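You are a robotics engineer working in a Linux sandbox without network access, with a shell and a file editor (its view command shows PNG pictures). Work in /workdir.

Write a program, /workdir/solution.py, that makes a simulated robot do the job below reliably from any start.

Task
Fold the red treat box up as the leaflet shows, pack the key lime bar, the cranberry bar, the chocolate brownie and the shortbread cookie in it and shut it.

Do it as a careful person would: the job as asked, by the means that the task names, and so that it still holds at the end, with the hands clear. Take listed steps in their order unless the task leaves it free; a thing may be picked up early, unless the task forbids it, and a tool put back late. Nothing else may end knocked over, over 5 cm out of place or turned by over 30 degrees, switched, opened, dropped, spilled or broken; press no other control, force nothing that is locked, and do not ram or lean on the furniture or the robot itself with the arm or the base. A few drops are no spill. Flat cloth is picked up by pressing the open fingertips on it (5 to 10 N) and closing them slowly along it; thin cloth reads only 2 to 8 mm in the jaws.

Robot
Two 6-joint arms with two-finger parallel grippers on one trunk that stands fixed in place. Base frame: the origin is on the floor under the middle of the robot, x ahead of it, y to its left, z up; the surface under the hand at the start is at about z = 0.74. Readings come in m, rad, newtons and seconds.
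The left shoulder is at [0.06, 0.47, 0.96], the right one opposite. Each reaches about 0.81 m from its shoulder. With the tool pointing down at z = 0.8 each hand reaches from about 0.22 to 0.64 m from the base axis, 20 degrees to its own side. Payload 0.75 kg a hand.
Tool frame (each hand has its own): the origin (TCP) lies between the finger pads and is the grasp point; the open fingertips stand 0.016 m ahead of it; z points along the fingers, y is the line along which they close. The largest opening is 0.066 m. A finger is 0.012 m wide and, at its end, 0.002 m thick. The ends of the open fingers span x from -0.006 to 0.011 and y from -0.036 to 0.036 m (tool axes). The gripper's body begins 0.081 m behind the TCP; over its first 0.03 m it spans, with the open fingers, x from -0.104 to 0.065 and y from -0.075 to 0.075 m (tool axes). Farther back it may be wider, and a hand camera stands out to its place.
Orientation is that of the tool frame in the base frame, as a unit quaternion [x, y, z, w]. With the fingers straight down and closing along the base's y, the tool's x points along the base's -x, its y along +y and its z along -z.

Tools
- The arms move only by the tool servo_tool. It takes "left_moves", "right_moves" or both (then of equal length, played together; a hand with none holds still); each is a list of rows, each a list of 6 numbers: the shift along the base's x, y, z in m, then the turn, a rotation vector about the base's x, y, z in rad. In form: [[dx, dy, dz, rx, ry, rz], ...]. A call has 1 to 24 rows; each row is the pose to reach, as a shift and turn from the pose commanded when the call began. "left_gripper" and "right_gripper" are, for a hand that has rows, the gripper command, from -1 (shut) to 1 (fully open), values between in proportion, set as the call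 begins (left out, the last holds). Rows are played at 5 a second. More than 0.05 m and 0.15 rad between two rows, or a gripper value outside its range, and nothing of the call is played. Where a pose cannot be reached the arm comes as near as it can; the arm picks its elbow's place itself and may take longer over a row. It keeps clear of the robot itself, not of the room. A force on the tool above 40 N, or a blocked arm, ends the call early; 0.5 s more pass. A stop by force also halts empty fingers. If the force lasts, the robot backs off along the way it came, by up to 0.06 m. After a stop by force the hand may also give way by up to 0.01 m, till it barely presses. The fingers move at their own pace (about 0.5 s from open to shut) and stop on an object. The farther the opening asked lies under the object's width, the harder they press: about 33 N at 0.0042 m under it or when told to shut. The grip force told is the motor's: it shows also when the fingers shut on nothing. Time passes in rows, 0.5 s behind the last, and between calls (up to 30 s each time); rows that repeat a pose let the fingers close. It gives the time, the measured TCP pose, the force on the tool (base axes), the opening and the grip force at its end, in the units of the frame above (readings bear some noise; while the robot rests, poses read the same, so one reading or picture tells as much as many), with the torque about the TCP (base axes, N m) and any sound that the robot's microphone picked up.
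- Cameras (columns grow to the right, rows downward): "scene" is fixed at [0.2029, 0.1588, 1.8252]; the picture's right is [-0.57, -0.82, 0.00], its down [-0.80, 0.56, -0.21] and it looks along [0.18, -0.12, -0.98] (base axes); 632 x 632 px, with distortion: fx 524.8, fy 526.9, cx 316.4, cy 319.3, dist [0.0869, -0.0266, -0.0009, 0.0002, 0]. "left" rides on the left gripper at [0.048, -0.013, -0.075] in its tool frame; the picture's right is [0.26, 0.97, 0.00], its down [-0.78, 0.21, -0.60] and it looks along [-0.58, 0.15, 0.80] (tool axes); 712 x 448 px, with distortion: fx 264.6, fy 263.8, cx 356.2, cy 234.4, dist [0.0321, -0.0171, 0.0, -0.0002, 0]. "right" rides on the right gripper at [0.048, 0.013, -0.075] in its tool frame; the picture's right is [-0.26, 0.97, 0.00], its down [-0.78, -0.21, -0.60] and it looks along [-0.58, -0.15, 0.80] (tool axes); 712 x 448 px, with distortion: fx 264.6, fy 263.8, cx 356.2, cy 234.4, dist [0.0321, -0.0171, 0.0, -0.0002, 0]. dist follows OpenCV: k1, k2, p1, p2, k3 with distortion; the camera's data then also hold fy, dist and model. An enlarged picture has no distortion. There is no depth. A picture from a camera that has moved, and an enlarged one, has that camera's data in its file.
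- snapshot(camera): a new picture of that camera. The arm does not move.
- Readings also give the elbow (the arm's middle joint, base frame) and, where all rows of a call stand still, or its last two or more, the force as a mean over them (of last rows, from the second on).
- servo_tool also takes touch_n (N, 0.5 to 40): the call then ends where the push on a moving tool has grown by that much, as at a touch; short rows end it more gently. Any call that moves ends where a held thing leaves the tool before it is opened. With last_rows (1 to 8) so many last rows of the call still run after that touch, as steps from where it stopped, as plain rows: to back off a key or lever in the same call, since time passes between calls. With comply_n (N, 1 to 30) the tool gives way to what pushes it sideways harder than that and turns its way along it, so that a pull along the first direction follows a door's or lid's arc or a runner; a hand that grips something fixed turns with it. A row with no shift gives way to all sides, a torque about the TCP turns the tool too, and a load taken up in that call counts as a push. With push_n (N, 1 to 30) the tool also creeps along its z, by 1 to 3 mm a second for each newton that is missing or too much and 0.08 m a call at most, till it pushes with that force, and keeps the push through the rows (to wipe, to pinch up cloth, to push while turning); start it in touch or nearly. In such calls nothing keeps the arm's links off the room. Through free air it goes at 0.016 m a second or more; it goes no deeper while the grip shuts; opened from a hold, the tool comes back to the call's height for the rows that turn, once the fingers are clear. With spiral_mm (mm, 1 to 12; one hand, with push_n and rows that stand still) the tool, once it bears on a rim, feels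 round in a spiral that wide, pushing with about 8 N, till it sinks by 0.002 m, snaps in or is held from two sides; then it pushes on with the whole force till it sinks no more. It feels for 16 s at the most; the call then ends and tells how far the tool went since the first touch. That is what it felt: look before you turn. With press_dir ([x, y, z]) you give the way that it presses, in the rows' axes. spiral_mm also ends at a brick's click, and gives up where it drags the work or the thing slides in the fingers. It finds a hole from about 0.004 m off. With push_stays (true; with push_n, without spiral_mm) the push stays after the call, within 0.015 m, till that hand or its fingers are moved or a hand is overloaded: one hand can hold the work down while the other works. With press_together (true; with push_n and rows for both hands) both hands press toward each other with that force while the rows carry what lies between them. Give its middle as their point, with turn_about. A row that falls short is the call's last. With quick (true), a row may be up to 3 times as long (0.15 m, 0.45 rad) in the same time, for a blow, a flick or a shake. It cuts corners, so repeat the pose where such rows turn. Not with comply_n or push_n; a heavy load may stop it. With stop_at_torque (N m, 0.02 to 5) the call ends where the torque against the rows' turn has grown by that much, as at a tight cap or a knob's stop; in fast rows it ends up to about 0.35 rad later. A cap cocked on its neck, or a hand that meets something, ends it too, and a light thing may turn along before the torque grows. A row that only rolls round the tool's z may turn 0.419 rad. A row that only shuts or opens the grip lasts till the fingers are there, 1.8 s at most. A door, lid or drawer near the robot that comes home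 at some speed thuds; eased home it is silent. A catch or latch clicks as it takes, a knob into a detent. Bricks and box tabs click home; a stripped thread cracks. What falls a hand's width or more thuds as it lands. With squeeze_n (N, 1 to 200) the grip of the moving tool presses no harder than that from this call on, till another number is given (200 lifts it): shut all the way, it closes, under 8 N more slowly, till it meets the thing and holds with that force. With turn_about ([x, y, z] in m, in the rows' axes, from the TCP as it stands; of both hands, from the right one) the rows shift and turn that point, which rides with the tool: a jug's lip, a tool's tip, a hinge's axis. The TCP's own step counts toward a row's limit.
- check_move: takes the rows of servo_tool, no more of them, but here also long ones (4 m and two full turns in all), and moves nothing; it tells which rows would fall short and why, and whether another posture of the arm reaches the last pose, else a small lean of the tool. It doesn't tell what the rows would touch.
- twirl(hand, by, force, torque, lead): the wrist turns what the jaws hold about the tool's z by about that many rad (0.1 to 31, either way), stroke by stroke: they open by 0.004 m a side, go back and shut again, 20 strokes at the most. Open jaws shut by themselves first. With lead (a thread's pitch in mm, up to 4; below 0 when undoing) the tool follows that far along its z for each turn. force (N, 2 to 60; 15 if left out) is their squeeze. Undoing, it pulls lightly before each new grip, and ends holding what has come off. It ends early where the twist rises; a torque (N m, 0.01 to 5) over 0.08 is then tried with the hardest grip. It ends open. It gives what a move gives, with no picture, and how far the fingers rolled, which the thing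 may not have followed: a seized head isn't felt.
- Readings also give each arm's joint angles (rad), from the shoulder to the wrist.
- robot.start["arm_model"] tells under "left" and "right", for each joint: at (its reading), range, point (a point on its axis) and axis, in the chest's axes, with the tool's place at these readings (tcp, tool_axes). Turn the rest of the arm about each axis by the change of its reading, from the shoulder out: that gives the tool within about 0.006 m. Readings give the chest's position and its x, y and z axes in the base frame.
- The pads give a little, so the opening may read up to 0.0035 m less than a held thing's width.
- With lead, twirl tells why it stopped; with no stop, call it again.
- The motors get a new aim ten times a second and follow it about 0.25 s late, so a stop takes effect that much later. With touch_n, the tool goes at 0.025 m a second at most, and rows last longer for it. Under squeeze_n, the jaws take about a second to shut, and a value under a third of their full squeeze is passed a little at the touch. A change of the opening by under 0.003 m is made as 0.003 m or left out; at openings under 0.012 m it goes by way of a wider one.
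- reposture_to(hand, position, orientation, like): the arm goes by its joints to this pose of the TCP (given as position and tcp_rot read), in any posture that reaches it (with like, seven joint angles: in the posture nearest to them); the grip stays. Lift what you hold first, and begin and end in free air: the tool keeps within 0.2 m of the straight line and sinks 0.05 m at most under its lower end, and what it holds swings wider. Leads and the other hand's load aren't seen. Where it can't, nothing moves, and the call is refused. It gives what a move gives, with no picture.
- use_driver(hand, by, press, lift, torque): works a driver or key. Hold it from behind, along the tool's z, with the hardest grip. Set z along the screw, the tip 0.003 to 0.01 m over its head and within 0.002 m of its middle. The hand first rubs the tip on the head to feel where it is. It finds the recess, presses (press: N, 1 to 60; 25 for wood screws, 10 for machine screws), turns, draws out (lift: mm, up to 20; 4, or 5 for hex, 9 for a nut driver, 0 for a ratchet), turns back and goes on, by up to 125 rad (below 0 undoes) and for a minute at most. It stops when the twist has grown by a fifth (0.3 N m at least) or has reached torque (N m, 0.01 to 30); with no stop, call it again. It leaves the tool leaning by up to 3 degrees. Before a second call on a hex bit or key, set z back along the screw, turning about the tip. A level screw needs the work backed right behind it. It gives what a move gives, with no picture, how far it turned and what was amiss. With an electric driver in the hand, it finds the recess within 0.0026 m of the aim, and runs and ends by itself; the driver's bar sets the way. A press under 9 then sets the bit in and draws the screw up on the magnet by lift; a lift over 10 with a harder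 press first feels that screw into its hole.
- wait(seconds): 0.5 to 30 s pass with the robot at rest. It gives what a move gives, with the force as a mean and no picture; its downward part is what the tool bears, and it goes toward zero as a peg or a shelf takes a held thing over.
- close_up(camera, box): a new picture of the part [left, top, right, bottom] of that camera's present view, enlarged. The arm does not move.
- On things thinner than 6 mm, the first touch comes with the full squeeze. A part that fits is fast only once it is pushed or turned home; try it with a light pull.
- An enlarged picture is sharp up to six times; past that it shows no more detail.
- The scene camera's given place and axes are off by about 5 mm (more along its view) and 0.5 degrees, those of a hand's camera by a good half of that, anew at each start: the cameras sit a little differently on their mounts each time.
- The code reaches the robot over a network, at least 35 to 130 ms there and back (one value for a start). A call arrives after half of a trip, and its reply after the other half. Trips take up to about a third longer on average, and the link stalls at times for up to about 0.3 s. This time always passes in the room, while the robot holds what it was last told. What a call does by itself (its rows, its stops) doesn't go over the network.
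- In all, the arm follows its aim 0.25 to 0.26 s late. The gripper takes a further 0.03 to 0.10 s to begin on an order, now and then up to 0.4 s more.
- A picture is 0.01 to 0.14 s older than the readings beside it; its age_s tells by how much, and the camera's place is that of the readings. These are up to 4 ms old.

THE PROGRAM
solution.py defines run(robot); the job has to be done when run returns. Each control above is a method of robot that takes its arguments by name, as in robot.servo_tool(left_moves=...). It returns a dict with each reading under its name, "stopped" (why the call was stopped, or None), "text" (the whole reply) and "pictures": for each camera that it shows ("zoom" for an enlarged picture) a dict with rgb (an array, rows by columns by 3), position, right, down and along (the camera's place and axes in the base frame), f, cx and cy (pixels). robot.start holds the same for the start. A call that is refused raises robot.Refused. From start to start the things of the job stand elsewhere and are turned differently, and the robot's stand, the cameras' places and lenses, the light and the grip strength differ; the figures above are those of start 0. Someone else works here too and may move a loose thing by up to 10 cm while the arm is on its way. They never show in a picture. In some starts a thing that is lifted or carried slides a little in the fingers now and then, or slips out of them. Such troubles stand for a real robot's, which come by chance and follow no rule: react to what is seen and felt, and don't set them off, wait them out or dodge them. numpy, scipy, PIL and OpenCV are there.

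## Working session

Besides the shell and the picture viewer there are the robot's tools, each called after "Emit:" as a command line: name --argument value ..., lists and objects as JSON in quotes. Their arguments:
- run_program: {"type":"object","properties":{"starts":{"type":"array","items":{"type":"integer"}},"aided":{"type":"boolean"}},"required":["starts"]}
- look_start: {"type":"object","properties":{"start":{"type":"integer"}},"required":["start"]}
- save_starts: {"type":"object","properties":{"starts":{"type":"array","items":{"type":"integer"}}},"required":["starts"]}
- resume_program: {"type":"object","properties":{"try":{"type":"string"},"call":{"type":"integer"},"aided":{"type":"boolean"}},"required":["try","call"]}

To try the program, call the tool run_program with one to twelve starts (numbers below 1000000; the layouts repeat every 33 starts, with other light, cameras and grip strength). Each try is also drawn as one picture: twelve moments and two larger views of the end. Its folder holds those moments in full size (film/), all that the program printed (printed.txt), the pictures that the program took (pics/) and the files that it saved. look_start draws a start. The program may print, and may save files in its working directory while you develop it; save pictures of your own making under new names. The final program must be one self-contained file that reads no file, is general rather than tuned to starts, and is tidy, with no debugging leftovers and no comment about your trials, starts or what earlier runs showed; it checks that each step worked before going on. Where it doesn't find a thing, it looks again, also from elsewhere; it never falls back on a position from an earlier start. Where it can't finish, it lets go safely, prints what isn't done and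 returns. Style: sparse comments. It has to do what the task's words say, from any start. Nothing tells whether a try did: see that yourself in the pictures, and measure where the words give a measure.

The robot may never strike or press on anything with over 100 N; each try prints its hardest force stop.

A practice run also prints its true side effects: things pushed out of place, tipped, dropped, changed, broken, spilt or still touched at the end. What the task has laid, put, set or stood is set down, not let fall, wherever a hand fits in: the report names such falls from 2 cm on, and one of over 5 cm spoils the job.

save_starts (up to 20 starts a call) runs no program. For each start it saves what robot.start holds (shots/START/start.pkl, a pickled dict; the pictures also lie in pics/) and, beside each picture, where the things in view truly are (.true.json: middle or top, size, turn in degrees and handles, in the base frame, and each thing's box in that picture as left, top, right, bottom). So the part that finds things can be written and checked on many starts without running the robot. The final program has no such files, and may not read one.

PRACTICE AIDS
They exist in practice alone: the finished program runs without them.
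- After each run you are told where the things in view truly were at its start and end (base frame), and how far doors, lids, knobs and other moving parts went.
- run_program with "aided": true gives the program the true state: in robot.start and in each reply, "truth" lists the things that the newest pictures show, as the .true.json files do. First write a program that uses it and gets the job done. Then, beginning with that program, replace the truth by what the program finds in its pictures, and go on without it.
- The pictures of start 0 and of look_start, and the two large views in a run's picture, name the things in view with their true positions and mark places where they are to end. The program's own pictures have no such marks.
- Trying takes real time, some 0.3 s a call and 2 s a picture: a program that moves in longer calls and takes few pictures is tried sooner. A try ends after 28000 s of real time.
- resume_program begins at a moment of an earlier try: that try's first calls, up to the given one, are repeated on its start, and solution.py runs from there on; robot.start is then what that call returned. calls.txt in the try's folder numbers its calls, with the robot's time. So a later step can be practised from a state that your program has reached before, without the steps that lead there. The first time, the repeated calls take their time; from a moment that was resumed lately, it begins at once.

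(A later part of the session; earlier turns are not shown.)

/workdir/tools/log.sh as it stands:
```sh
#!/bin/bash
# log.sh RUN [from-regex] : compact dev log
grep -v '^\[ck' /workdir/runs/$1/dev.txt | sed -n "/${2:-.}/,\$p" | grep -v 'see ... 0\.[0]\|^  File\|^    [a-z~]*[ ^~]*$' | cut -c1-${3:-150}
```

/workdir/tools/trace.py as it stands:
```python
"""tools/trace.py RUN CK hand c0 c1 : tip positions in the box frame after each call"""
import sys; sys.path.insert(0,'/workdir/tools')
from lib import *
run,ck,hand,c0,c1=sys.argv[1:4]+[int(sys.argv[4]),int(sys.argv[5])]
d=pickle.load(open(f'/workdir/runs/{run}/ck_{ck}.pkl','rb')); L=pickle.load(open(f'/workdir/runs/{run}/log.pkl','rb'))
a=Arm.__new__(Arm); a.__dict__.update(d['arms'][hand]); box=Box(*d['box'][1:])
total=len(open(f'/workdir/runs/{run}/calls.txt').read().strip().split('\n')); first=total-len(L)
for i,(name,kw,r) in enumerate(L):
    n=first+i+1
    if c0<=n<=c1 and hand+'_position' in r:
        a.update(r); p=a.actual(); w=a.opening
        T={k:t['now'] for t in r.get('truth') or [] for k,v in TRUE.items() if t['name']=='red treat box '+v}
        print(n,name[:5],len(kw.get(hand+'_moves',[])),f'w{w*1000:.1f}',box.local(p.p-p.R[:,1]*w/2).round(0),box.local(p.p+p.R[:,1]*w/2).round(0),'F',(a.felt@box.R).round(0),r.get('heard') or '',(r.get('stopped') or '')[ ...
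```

View /workdir/view/m.png

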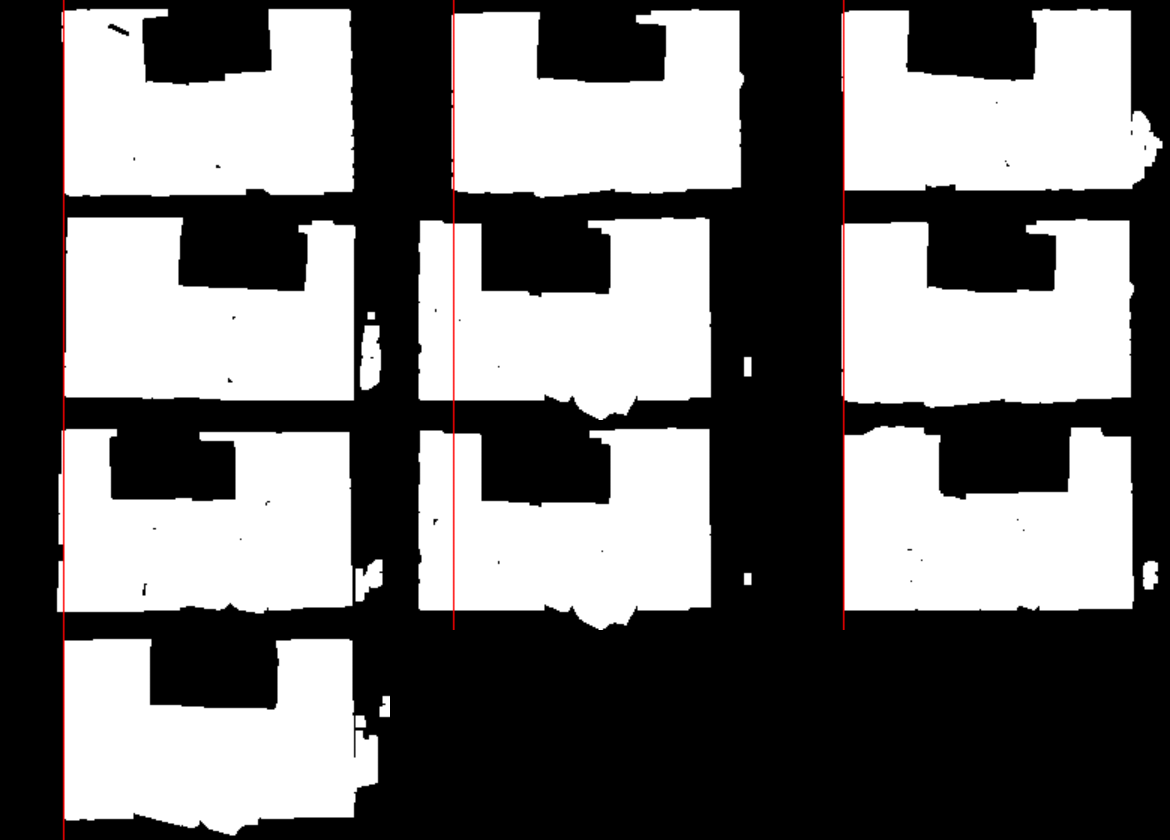

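```bash
cd /workdir; for s in 10 16; do tools/log.sh 057_start$s "FOLD THE EARS" 190 | sed '/PRISE UP THE FAR WING/,$d' | cut -c1-175; echo; done
```

```text
c143 t224 FOLD THE EARS IN
   c164 t274 box(-1,-5,3.2) mm0.031 [89,86] fs=84 nfe=83 ffe=81 err(-1,-0,0.3)
    seam ffe 84 2.08
    seam nfe 86 1.96
    seam fbe 126 0.03
    gauge fbe -15
    seam nbe 122 0.07
    gauge nbe -18
c164 t274 FOLD THE EARS IN
   c185 t324 box(-2,-4,3.1) mm0.028 [83,82] fs=80 nfe=83 ffe=81 err(-1,-0,0.3)
    seam fbe 90 2.57
    seam nbe 94 2.04
c185 t324 STAND THE FRONT WALL UP
c185 t324 PRISE UP THE INNER
    prise inner True 47/10/19 47/10/19 47/10/28 47/13/28 44/12/29 44/15/29 37/13/10
   c201 t357 box(-3,1,3.8) mm0.026 [82,84] fs=81 nfe=82 ffe=81 inner=10 err(-1,-0,-0.4)
   c216 raise_fro l w66.0 g0.4 [  -0. -119.   34.] [  -0. -176.    1.] e [-0.  0.  0.] F [ 6. -7.  4.] front=0.0 top=-0.5 inner=11.8 ns=89.6 fs=88.6 box(-1,-1,0.6)
   c218 raise_fro l w66.0 g0.1 [ -0. -23. 122.] [ -0. -80.  89.] e [-0.  3.  2.] F [ 6. -6.  2.] front=76.7 top=8.6 inner=23.8 ns=85.8 fs=84.2 box(-1,-1,0.6)
   c220 raise_fro l w66.0 g0.1 [ -1. -27. 102.] [ -1. -85.  69.] e [-1.  0.  0.] F [ 6. -6.  3.] front=81.2 top=5.5 inner=18.8 ns=85.8 fs=84.2 box(-1,-1,0.6)
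   c222 raise_fro l w66.0 g0.2 [ 1. -3. 91.] [  1. -60.  58.] e [ 1. -3. -5.] F [ 6. -9.  8.] front=90.8 top=40.8 inner=29.2 ns=85.7 fs=84.2 box(-1,-1,0.6)
   c224 raise_fro l w65.2 g0.0 [-0.  2. 67.] [ -1. -54.  35.] e [-0. -5. -5.] F [-2.  1. 13.] front=90.6 top=96.3 inner=33.1 ns=90.3 fs=90.3 box(-1,-1,0.6)
   c226 raise_fro l w65.0 g0.1 [-0.  2. 67.] [ -1. -54.  35.] e [-0. -5. -5.] F [-1.  1. 13.] front=90.5 top=97.8 inner=31.4 ns=90.4 fs=90.4 box(-1,-1,0.6)
   c228 raise_fro l w65.9 g0.1 [  1. -57. 101.] [   1. -114.   68.] e [ 1. -0. -0.] F [-7.  4. -4.] front=51.3 top=56.0 inner=18.4 ns=89.3 fs=88.2 box(-1,-1,0.6)
   c230 raise_fro l w65.9 g0.1 [ -1. -58. 141.] [  -1. -115.  108.] e [-2. -0.  0.] F [-1.  0. -5.] front=51.3 top=56.0 inner=18.4 ns=89.3 fs=88.2 box(-1,-1,0.6)
   c237 t410 box(-4,1,4.1) mm0.040 [93,91] fs=88 nfe=87 ffe=86 front=51 top=56 inner=18 err(0,-1,0.3)
    gauge front 60
c237 t410 LOCK THE FRONT WALL'S TABS
   c242 roll_fron l w66.0 g0.5 [  1. -50.  19.] [   1. -116.   14.] e [ 1. -6. -5.] F [-1.  3.  5.] front=88.2 top=96.8 inner=42.9 ns=90.0 fs=90.0 box(-1,-2,0.3)
   c244 roll_fron l w38.6 g3.8 [  1. -45.  21.] [  1. -84.  18.] e [ 1. -1. -3.] F [ 7. -8.  4.] front=87.6 top=92.3 inner=41.8 ns=90.0 fs=89.9 box(-1,-3,0.3)
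   c246 roll_fron l w33.8 g0.1 [  1. -51.  16.] [  1. -84.  14.] e [ 1. -1. -2.] F [-1.  3.  5.] front=90.1 top=96.7 inner=45.8 ns=90.0 fs=90.0 box(-1,-3,0.3)
   c248 roll_fron l w26.5 g1.4 [  1. -57.  13.] [  1. -83.  11.] e [ 1.  0. -1.] F [-1.  2.  6.] front=90.0 top=97.5 inner=55.0 ns=90.0 fs=90.0 box(-1,-3,0.3)
   c250 roll_fron l w18.6 g25.5 [  1. -64.  14.] [  1. -83.  12.] e [ 1.  5. -0.] F [-9. 11. -7.] front=88.6 top=87.1 inner=76.2 ns=90.0 fs=90.0 box(-1,-3,0.3)
   c252 roll_fron l w18.2 g23.7 [  1. -65.  15.] [  1. -83.  13.] e [1. 5. 0.] F [-6.  9. -6.] front=88.6 top=85.5 inner=78.6 ns=90.0 fs=90.0 box(-1,-3,0.3)
   c263 t447 click, click 
   c273 t459 box(-4,-1,4.2) mm0.027 [93,94] fs=90 nfe=90 ffe=90 front=90 top=81 inner=98 err(0,-1,0.3)
    gauge front 93

c160 t247 FOLD THE EARS IN
   c181 t296 box(-10,-5,1.6) mm0.022 [87,87] fs=84 nfe=85 ffe=82 err(-0,-0,0.3)
    seam ffe 82 2.16
    seam nfe 86 1.83
    seam fbe 76 0.05
    gauge fbe -18
    seam nbe 96 0.00
    gauge nbe -21
c181 t296 FOLD THE EARS IN
   c203 t346 box(-11,-5,1.5) mm0.021 [82,83] fs=81 nfe=85 ffe=82 err(-1,0,0.3)
    seam fbe 88 2.59
    seam nbe 88 2.61
c203 t346 STAND THE FRONT WALL UP
c203 t346 PRISE UP THE INNER
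    prise inner True 49/10/25 49/10/24 49/10/27 49/13/28 48/13/30 48/13/29 38/12/10
   c219 t378 box(-11,1,1.6) mm0.021 [82,85] ns=79 nfe=85 ffe=82 inner=8 err(-0,0,0.3)
   c234 raise_fro l w66.0 g0.1 [  -3. -123.   33.] [  -2. -180.    0.] e [-3. -4. -1.] F [ 7. -7.  4.] front=0.1 top=-0.7 inner=9.2 ns=90.5 fs=89.8 box(1,-1,0.3)
   c236 raise_fro l w66.0 g0.1 [ -1. -24. 122.] [ -1. -81.  89.] e [-1.  2.  1.] F [ 7. -6.  2.] front=80.2 top=8.0 inner=19.1 ns=87.9 fs=85.6 box(1,-1,0.3)
   c238 raise_fro l w66.0 g0.0 [  0. -29. 101.] [  1. -86.  68.] e [ 0. -1.  0.] F [ 7. -7.  1.] front=84.0 top=5.0 inner=14.9 ns=87.9 fs=85.6 box(1,-1,0.3)
   c240 raise_fro l w66.0 g0.1 [ 0. -5. 91.] [  1. -63.  58.] e [ 0. -5. -5.] F [ 7. -9.  7.] front=90.6 top=46.5 inner=23.9 ns=87.9 fs=85.6 box(1,-1,0.3)
   c242 raise_fro l w65.3 g0.1 [-0.  1. 67.] [ -1. -56.  35.] e [-1. -6. -5.] F [-2.  1. 11.] front=90.6 top=98.3 inner=30.1 ns=90.2 fs=90.2 box(1,-1,0.3)
   c244 raise_fro l w65.1 g0.0 [-0.  1. 67.] [ -1. -56.  35.] e [-1. -6. -5.] F [-2.  1. 12.] front=90.6 top=98.4 inner=29.8 ns=90.2 fs=90.2 box(1,-1,0.3)
   c246 raise_fro l w66.0 g0.1 [  1. -56. 100.] [   2. -113.   67.] e [ 1.  1. -1.] F [-8.  6. -4.] front=51.5 top=56.6 inner=14.6 ns=90.0 fs=89.4 box(1,-1,0.3)
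   c248 raise_fro l w66.0 g0.0 [  1. -56. 140.] [   1. -113.  107.] e [-0.  0. -0.] F [-1. -0. -5.] front=51.5 top=56.6 inner=14.6 ns=90.0 fs=89.4 box(1,-1,0.3)
   c255 t431 box(-12,0,2.0) mm0.028 [95,93] fs=89 nfe=87 ffe=87 front=51 top=56 inner=14 err(-0,0,-0.2)
    gauge front 60
c255 t431 LOCK THE FRONT WALL'S TABS
   c260 roll_fron l w66.0 g0.1 [  1. -49.  20.] [   1. -114.   15.] e [ 1. -5. -3.] F [-0.  2.  7.] front=89.2 top=97.8 inner=38.1 ns=90.0 fs=90.0 box(-0,-1,-0.2)
   c262 roll_fron l w37.6 g2.9 [  0. -47.  20.] [  1. -85.  17.] e [ 1. -2. -4.] F [ 2. -4.  2.] front=89.0 top=95.0 inner=39.8 ns=90.0 fs=89.9 box(-0,-1,-0.2)
   c264 roll_fron l w33.0 g0.6 [  0. -51.  15.] [  0. -84.  12.] e [ 0. -1. -4.] F [-2.  4.  4.] front=90.3 top=97.2 inner=46.4 ns=90.0 fs=90.0 box(-0,-1,-0.2)
   c266 t448  stopped in row 1 (left hand): the held thing left the tool; the commanded pose is now the measured one
   c266 roll_fron l w25.6 g2.7 [  0. -59.  12.] [  0. -84.  10.] e [0. 0. 0.] F [-2.  1.  2.] front=90.3 top=97.7 inner=57.4 ns=90.0 fs=90.0 box(-0,-1,-0.2)
   c268 roll_fron l w15.5 g28.9 [ -3. -67.  21.] [ -3. -82.  20.] e [-3.  4.  7.] F [-5.  6. -6.] front=88.8 top=77.3 inner=91.6 ns=89.9 fs=89.9 box(-3,0,-1.2)
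   c270 roll_fron l w15.0 g27.4 [ -3. -67.  22.] [ -3. -82.  20.] e [-3.  4.  8.] F [-4.  5. -4.] front=88.9 top=76.2 inner=93.4 ns=89.9 fs=89.9 box(-3,0,-1.2)
   c280 t468 click, click 
   c291 t480 box(-17,3,1.3) mm0.019 [94,92] ns=89 nfe=90 ffe=90 front=90 top=81 inner=98 err(-2,1,0.6)
    gauge front 96
```

```bash
cd /workdir; tools/log.sh 057_start9 "LOCK THE" 190 | sed '/PRISE UP THE FAR WING/,$d' | cut -c1-175; echo; tools/log.sh 057_start8 "STAND THE FRONT" 190 | head -24 | cut -c1-175; grep -n "seat_tabs\|call" runs/057_start10/calls.txt | head -0; sed -n 195,225p runs/057_start10/calls.txt | cut -c1-150
```

```text
c267 t474 LOCK THE FRONT WALL'S TABS
   c272 roll_fron l w65.8 g0.7 [  1. -49.  20.] [   1. -114.   15.] e [ 1. -5. -4.] F [-0.  2.  6.] front=88.1 top=97.4 inner=37.8 ns=90.1 fs=90.1 box(-1,-2,0.2)
   c274 roll_fron l w38.2 g2.4 [  1. -49.  21.] [  1. -87.  18.] e [ 1. -4. -3.] F [ 7. -7.  4.] front=88.2 top=95.5 inner=37.6 ns=90.1 fs=90.1 box(-1,-2,0.2)
   c276 roll_fron l w31.5 g2.4 [  0. -55.  17.] [  0. -86.  14.] e [ 0. -4. -2.] F [-2.  1.  7.] front=90.5 top=97.6 inner=46.1 ns=90.0 fs=90.0 box(-1,-2,0.2)
   c278 t492  stopped in row 1 (left hand): the held thing left the tool; the commanded pose is now the measured one
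   c278 roll_fron l w25.0 g3.1 [ -1. -61.  13.] [ -1. -86.  11.] e [0. 0. 0.] F [-2.  0.  1.] front=90.4 top=97.7 inner=57.3 ns=90.0 fs=90.0 box(-1,-2,0.2)
   c280 roll_fron l w15.1 g32.7 [ -4. -69.  22.] [ -4. -84.  21.] e [-4.  2.  8.] F [-6.  6. -4.] front=88.8 top=77.2 inner=91.8 ns=90.0 fs=90.0 box(-3,-0,-0.8)
   c282 roll_fron l w14.3 g30.7 [ -4. -69.  23.] [ -5. -84.  21.] e [-4.  2.  9.] F [-7.  5. -3.] front=88.9 top=75.5 inner=94.7 ns=90.0 fs=90.0 box(-4,-0,-0.8)
   SABOTAGE
   c292 t506 box(-15,6,-2.6) mm0.026 [94,93] ns=90 nfe=87 ffe=87 front=52 top=57 inner=52 err(-0,-2,-0.0)
c292 t506 SLIDE THE BOX INTO PLACE
   c305 t524 box(-2,-4,-1.2) mm0.026 [94,94] ns=90 nfe=87 ffe=87 front=50 top=57 inner=52 err(-1,-0,0.6)
   c311 roll_fron l w45.0 g1.6 [ -5. -40.  22.] [ -4. -85.  18.] e [-4. -2.  1.] F [  6. -11.   4.] front=89.5 top=66.9 inner=60.5 ns=89.4 fs=88.7 box(-1,-1,0.6)
   c313 roll_fron l w39.5 g0.9 [  0. -49.  21.] [  0. -89.  18.] e [ 0. -5. -3.] F [-6.  6. -4.] front=85.8 top=72.1 inner=65.9 ns=89.3 fs=88.8 box(-1,-1,0.6)
   c315 roll_fron l w31.5 g0.9 [  1. -55.  16.] [  1. -86.  13.] e [ 1. -4. -3.] F [0. 0. 4.] front=87.0 top=76.1 inner=71.9 ns=89.3 fs=89.1 box(-1,-1,0.6)
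   c317 roll_fron l w24.4 g1.2 [ -0. -61.  12.] [ -0. -85.  10.] e [-0. -3. -2.] F [-1. -1.  5.] front=88.1 top=81.0 inner=77.6 ns=89.3 fs=89.1 box(-1,-1,0.6)
   c319 roll_fron l w8.6 g31.7 [  0. -76.  11.] [  0. -85.  10.] e [ 0. -2. -3.] F [ -4.   4. -10.] front=89.9 top=70.4 inner=109.8 ns=89.3 fs=89.1 box(-1,-1,0.6)
   c321 roll_fron l w8.6 g31.5 [  1. -76.  11.] [  1. -85.  10.] e [ 1. -2. -3.] F [-4.  4. -9.] front=89.9 top=70.4 inner=109.7 ns=89.3 fs=89.1 box(-1,-1,0.6)
   c324 t548 click, click 
   c335 t562 box(-3,-5,-1.2) mm0.016 [94,92] ns=89 nfe=90 ffe=90 front=90 top=81 inner=98 err(-0,-1,-0.4)
    gauge front 96

c271 t473 STAND THE FRONT WALL UP
c271 t473 PRISE UP THE INNER
    prise inner True 48/10/18 48/11/17 48/11/28 48/14/29 43/13/30 43/13/30 31/11/10
   c287 t506 box(-9,6,4.0) mm0.040 [84,90] nfe=84 ffe=81 inner=9 err(2,2,-0.1)
   c302 raise_fro l w65.9 g0.2 [  -3. -124.   34.] [  -2. -181.    1.] e [-3. -4.  0.] F [  6. -10.   6.] front=0.1 top=-1.4 inner=8.5 ns=87.5 fs=87.7 box(2,1,0.9)
   c304 raise_fro l w65.9 g0.1 [  4. -21. 122.] [  4. -78.  89.] e [4. 5. 1.] F [ 6. -6.  2.] front=-0.0 top=1.0 inner=nan ns=87.5 fs=87.7 box(2,1,0.9)
   c308 raise_fro l w65.9 g0.1 [  3. -25. 101.] [  2. -82.  68.] e [ 2.  3. -0.] F [ 7. -5.  0.] front=-0.0 top=1.0 inner=13.1 ns=87.5 fs=87.7 box(2,1,0.9)
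   c310 raise_fro l w65.9 g0.0 [ 6. -1. 85.] [  6. -59.  53.] e [  6.  -1. -11.] F [ 6. -5.  2.] front=-0.0 top=1.0 inner=nan ns=87.5 fs=87.7 box(2,1,0.9)
   c313 raise_fro l w65.9 g0.1 [ 7. -1. 55.] [  7. -59.  24.] e [  7.  -9. -16.] F [-2.  1.  3.] front=-0.0 top=1.0 inner=13.1 ns=87.5 fs=87.7 box(2,1,0.9)
   c315 raise_fro l w65.9 g0.0 [ 8. -3. 54.] [  7. -61.  23.] e [  7. -11. -17.] F [-0.  0.  1.] front=-0.0 top=1.0 inner=13.1 ns=87.5 fs=87.7 box(2,1,0.9)
   c317 raise_fro l w65.9 g0.2 [ -1. -58. 101.] [  -1. -115.   68.] e [-1. -1. -0.] F [-7.  6. -3.] front=-0.0 top=1.0 inner=13.1 ns=87.5 fs=87.7 box(2,1,0.9)
   c319 raise_fro l w65.9 g0.0 [ -3. -59. 141.] [  -3. -116.  108.] e [-2. -1.  0.] F [ 0.  1. -4.] front=-0.0 top=1.0 inner=nan ns=87.5 fs=87.7 box(2,1,0.9)
   c327 t560 box(-11,3,4.5) mm0.090 [93,93] nfe=84 ffe=81 inner=13 err(3,1,0.4)
    gauge front 0
c327 t560 SLIDE THE BOX INTO PLACE
   c340 t578 box(-2,-0,2.1) mm0.066 [93,93] nfe=84 ffe=81 inner=13 err(3,2,-0.1)
c340 t578 PRISE UP THE INNER
    prise inner True 47/11/21 46/10/19 46/10/27 46/14/27 43/14/28 43/13/30 38/13/8
   c356 t612 box(-1,-0,2.4) mm0.061 [93,93] nfe=84 ffe=82 inner=22 err(2,2,-0.4)
   c371 raise_fro l w65.9 g0.1 [  -0. -115.   36.] [  -0. -172.    2.] e [-0.  4.  2.] F [ 7. -4.  3.] front=0.2 top=0.5 inner=22.0 ns=87.5 fs=87.7 box(3,1,0.6)
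   c373 raise_fro l w65.9 g0.1 [ -1. -24. 121.] [ -1. -81.  88.] e [-1.  2.  1.] F [ 6. -8.  2.] front=73.9 top=7.1 inner=33.2 ns=85.5 fs=84.1 box(3,1,0.6)
   c375 raise_fro l w65.9 g0.1 [ -1. -28. 106.] [ -1. -85.  72.] e [-1. -0.  4.] F [ 6. -7.  4.] front=73.7 top=8.7 inner=37.0 ns=85.3 fs=83.9 box(3,1,0.6)
   c377 raise_fro l w65.4 g0.2 [-0. -0. 93.] [ -0. -57.  61.] e [-0.  0. -3.] F [ 4. -6.  6.] front=90.6 top=14.9 inner=55.6 ns=85.3 fs=83.9 box(3,1,0.6)
   c379 raise_fro l w64.8 g0.1 [-1.  2. 66.] [ -1. -54.  35.] e [-1. -5. -5.] F [-2.  2. 11.] front=89.6 top=12.2 inner=116.9 ns=85.3 fs=84.0 box(3,1,0.6)
195 350.7 s servo_tool
196 351.7 s servo_tool
197 353.8 s servo_tool
198 356.0 s reposture_to
199 357.0 s servo_tool
200 357.0 s snapshot
201 357.1 s snapshot
202 358.6 s servo_tool
203 360.4 s reposture_to
204 362.5 s servo_tool
205 363.5 s servo_tool
206 365.4 s reposture_to
207 367.4 s servo_tool
208 369.9 s wait
209 371.5 s servo_tool
210 373.0 s reposture_to
211 374.9 s servo_tool
212 377.5 s wait
213 379.0 s servo_tool
214 380.0 s servo_tool
215 381.7 s reposture_to
216 383.9 s servo_tool
217 383.9 s snapshot
218 387.9 s servo_tool
219 388.0 s snapshot
220 389.4 s servo_tool
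221 389.4 s snapshot
222 391.5 s servo_tool
223 391.6 s snapshot
224 393.1 s servo_tool
225 393.2 s snapshot
```

```bash
cd /workdir; ls runs/057_start10/ck_* | tr '\n' ' ' | sed 's#runs/057_start10/##g'; echo; python3 tools/trace.py 057_start10 237 left 249 267; python3 tools/trace.py 057_start16 255 left 267 285;  python3 tools/trace.py 057_start9 292 left 318 329
```

```text
ck_104.pkl ck_123.pkl ck_143.pkl ck_164.pkl ck_185.pkl ck_237.pkl ck_273.pkl ck_288.pkl ck_302.pkl ck_318.pkl ck_335.pkl ck_350.pkl ck_368.pkl ck_395.pkl ck_409.pkl ck_438.pkl ck_452.pkl ck_470.pkl ck_63.pkl ck_76.pkl ck_90.pkl ck_fold_back.pkl ck_fold_ears.pkl ck_fold_front.pkl ck_fold_lid.pkl ck_fold_sides.pkl ck_pack.pkl ck_shut.pkl 
250 servo 5 w18.6 [  1. -64.  14.] [  1. -83.  12.] F [-9. 11. -7.]  
252 wait 0 w18.2 [  1. -65.  15.] [  1. -83.  13.] F [-6.  9. -6.]  
254 servo 3 w18.0 [  1. -65.  13.] [  1. -83.  13.] F [ 5. -5.  4.]  
255 servo 3 w18.2 [  1. -65.  13.] [  1. -83.  14.] F [ 5. -6.  8.]  
256 servo 3 w18.2 [  1. -67.  12.] [  1. -84.  15.] F [ 8. -8.  8.]  
257 servo 3 w13.0 [ -0. -74.  11.] [ -0. -86.  15.] F [  9. -12.  10.]  
258 servo 9 w8.3 [ -0. -74.  13.] [ -1. -82.  13.] F [-7.  9. -2.]  
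259 servo 7 w11.9 [  0. -71.  14.] [  0. -82.  11.] F [-11.  12.  -4.]  
260 servo 5 w16.6 [  1. -67.  16.] [  1. -83.  10.] F [-11.  13.  -6.]  
261 servo 6 w11.6 [  2. -72.  13.] [  2. -83.  11.] F [ 5. -4.  6.]  
262 servo 6 w8.3 [  1. -75.  12.] [  1. -83.  12.] F [ 6. -7.  6.]  
263 servo 4 w9.0 [  1. -75.  11.] [  1. -84.  12.] F [ 7. -9.  7.] click, click 
264 servo 4 w11.4 [  1. -75.  11.] [  1. -86.  14.] F [  9. -12.   9.]  
265 servo 1 w11.5 [  0. -75.  12.] [  0. -86.  14.] F [  7. -10.   5.]  
266 servo 1 w65.6 [  0. -47.   5.] [   0. -111.   19.] F [ 6. -8.  2.]  
267 servo 6 w65.6 [  1. -44.  97.] [   1. -108.  110.] F [-0.  1. -3.]  
268 servo 4 w15.5 [ -3. -67.  21.] [ -3. -82.  20.] F [-5.  6. -6.]  
270 wait 0 w15.0 [ -3. -67.  22.] [ -3. -82.  20.] F [-4.  5. -4.]  
272 servo 3 w14.7 [ -3. -68.  20.] [ -3. -82.  20.] F [ 5. -5.  4.]  
273 servo 3 w13.9 [ -4. -68.  19.] [ -4. -82.  21.] F [ 6. -8.  4.]  
274 servo 3 w13.5 [ -5. -69.  20.] [ -5. -82.  22.] F [ 8. -9.  5.]  
275 servo 3 w10.1 [ -6. -70.  22.] [ -6. -80.  24.] F [  8. -10.   8.]  
276 servo 9 w8.1 [ -0. -73.  15.] [ -0. -81.  15.] F [-8.  9. -6.]  
277 servo 7 w10.0 [  0. -75.  15.] [  0. -85.  13.] F [-9.  8. -7.]  
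278 servo 5 w13.6 [  0. -73.  18.] [  0. -86.  13.] F [-10.   7.  -7.]  
279 servo 6 w9.1 [ -1. -74.  16.] [ -1. -83.  14.] F [ 7. -7.  1.]  
280 servo 6 w8.4 [ -3. -73.  17.] [ -3. -82.  17.] F [ 7. -6.  1.] click, click 
281 servo 4 w8.4 [ -5. -72.  20.] [ -5. -80.  20.] F [ 7. -8.  4.]  
282 servo 4 w9.3 [ -6. -70.  21.] [ -6. -80.  23.] F [ 5. -9.  7.]  
283 servo 1 w9.3 [ -7. -70.  23.] [ -7. -79.  24.] F [ 6. -9.  4.]  
284 servo 1 w65.8 [ -6. -42.  15.] [  -6. -106.   28.] F [ 6. -6.  2.]  
285 servo 6 w65.8 [-10. -35. 115.] [ -10. -100.  128.] F [ 1. -0. -4.]  
319 servo 5 w8.6 [ 16. -86.  11.] [ 16. -94.  10.] F [ -5.   4. -10.]  
321 wait 0 w8.6 [ 16. -86.  11.] [ 16. -95.  10.] F [-5.  4. -9.]  
323 servo 3 w8.3 [ 16. -86.  10.] [ 16. -95.  10.] F [ 6. -6.  4.]  
324 servo 3 w8.8 [ 16. -87.   9.] [ 16. -95.  10.] F [ 8. -9.  4.] click, click 
325 servo 3 w10.1 [ 16. -86.  11.] [ 16. -96.  13.] F [  9. -12.   8.]  
326 servo 3 w12.5 [ 15. -86.  11.] [ 15. -98.  14.] F [ 12. -14.  10.]  
327 servo 1 w12.7 [ 15. -86.  12.] [ 15. -98.  15.] F [ 10. -12.   8.]  
328 servo 1 w65.8 [ 15. -56.   4.] [  16. -119.   20.] F [ 6. -8.  2.]  
329 servo 6 w65.8 [ 16. -54.  95.] [  18. -117.  110.] F [-1. -0. -4.]  
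```

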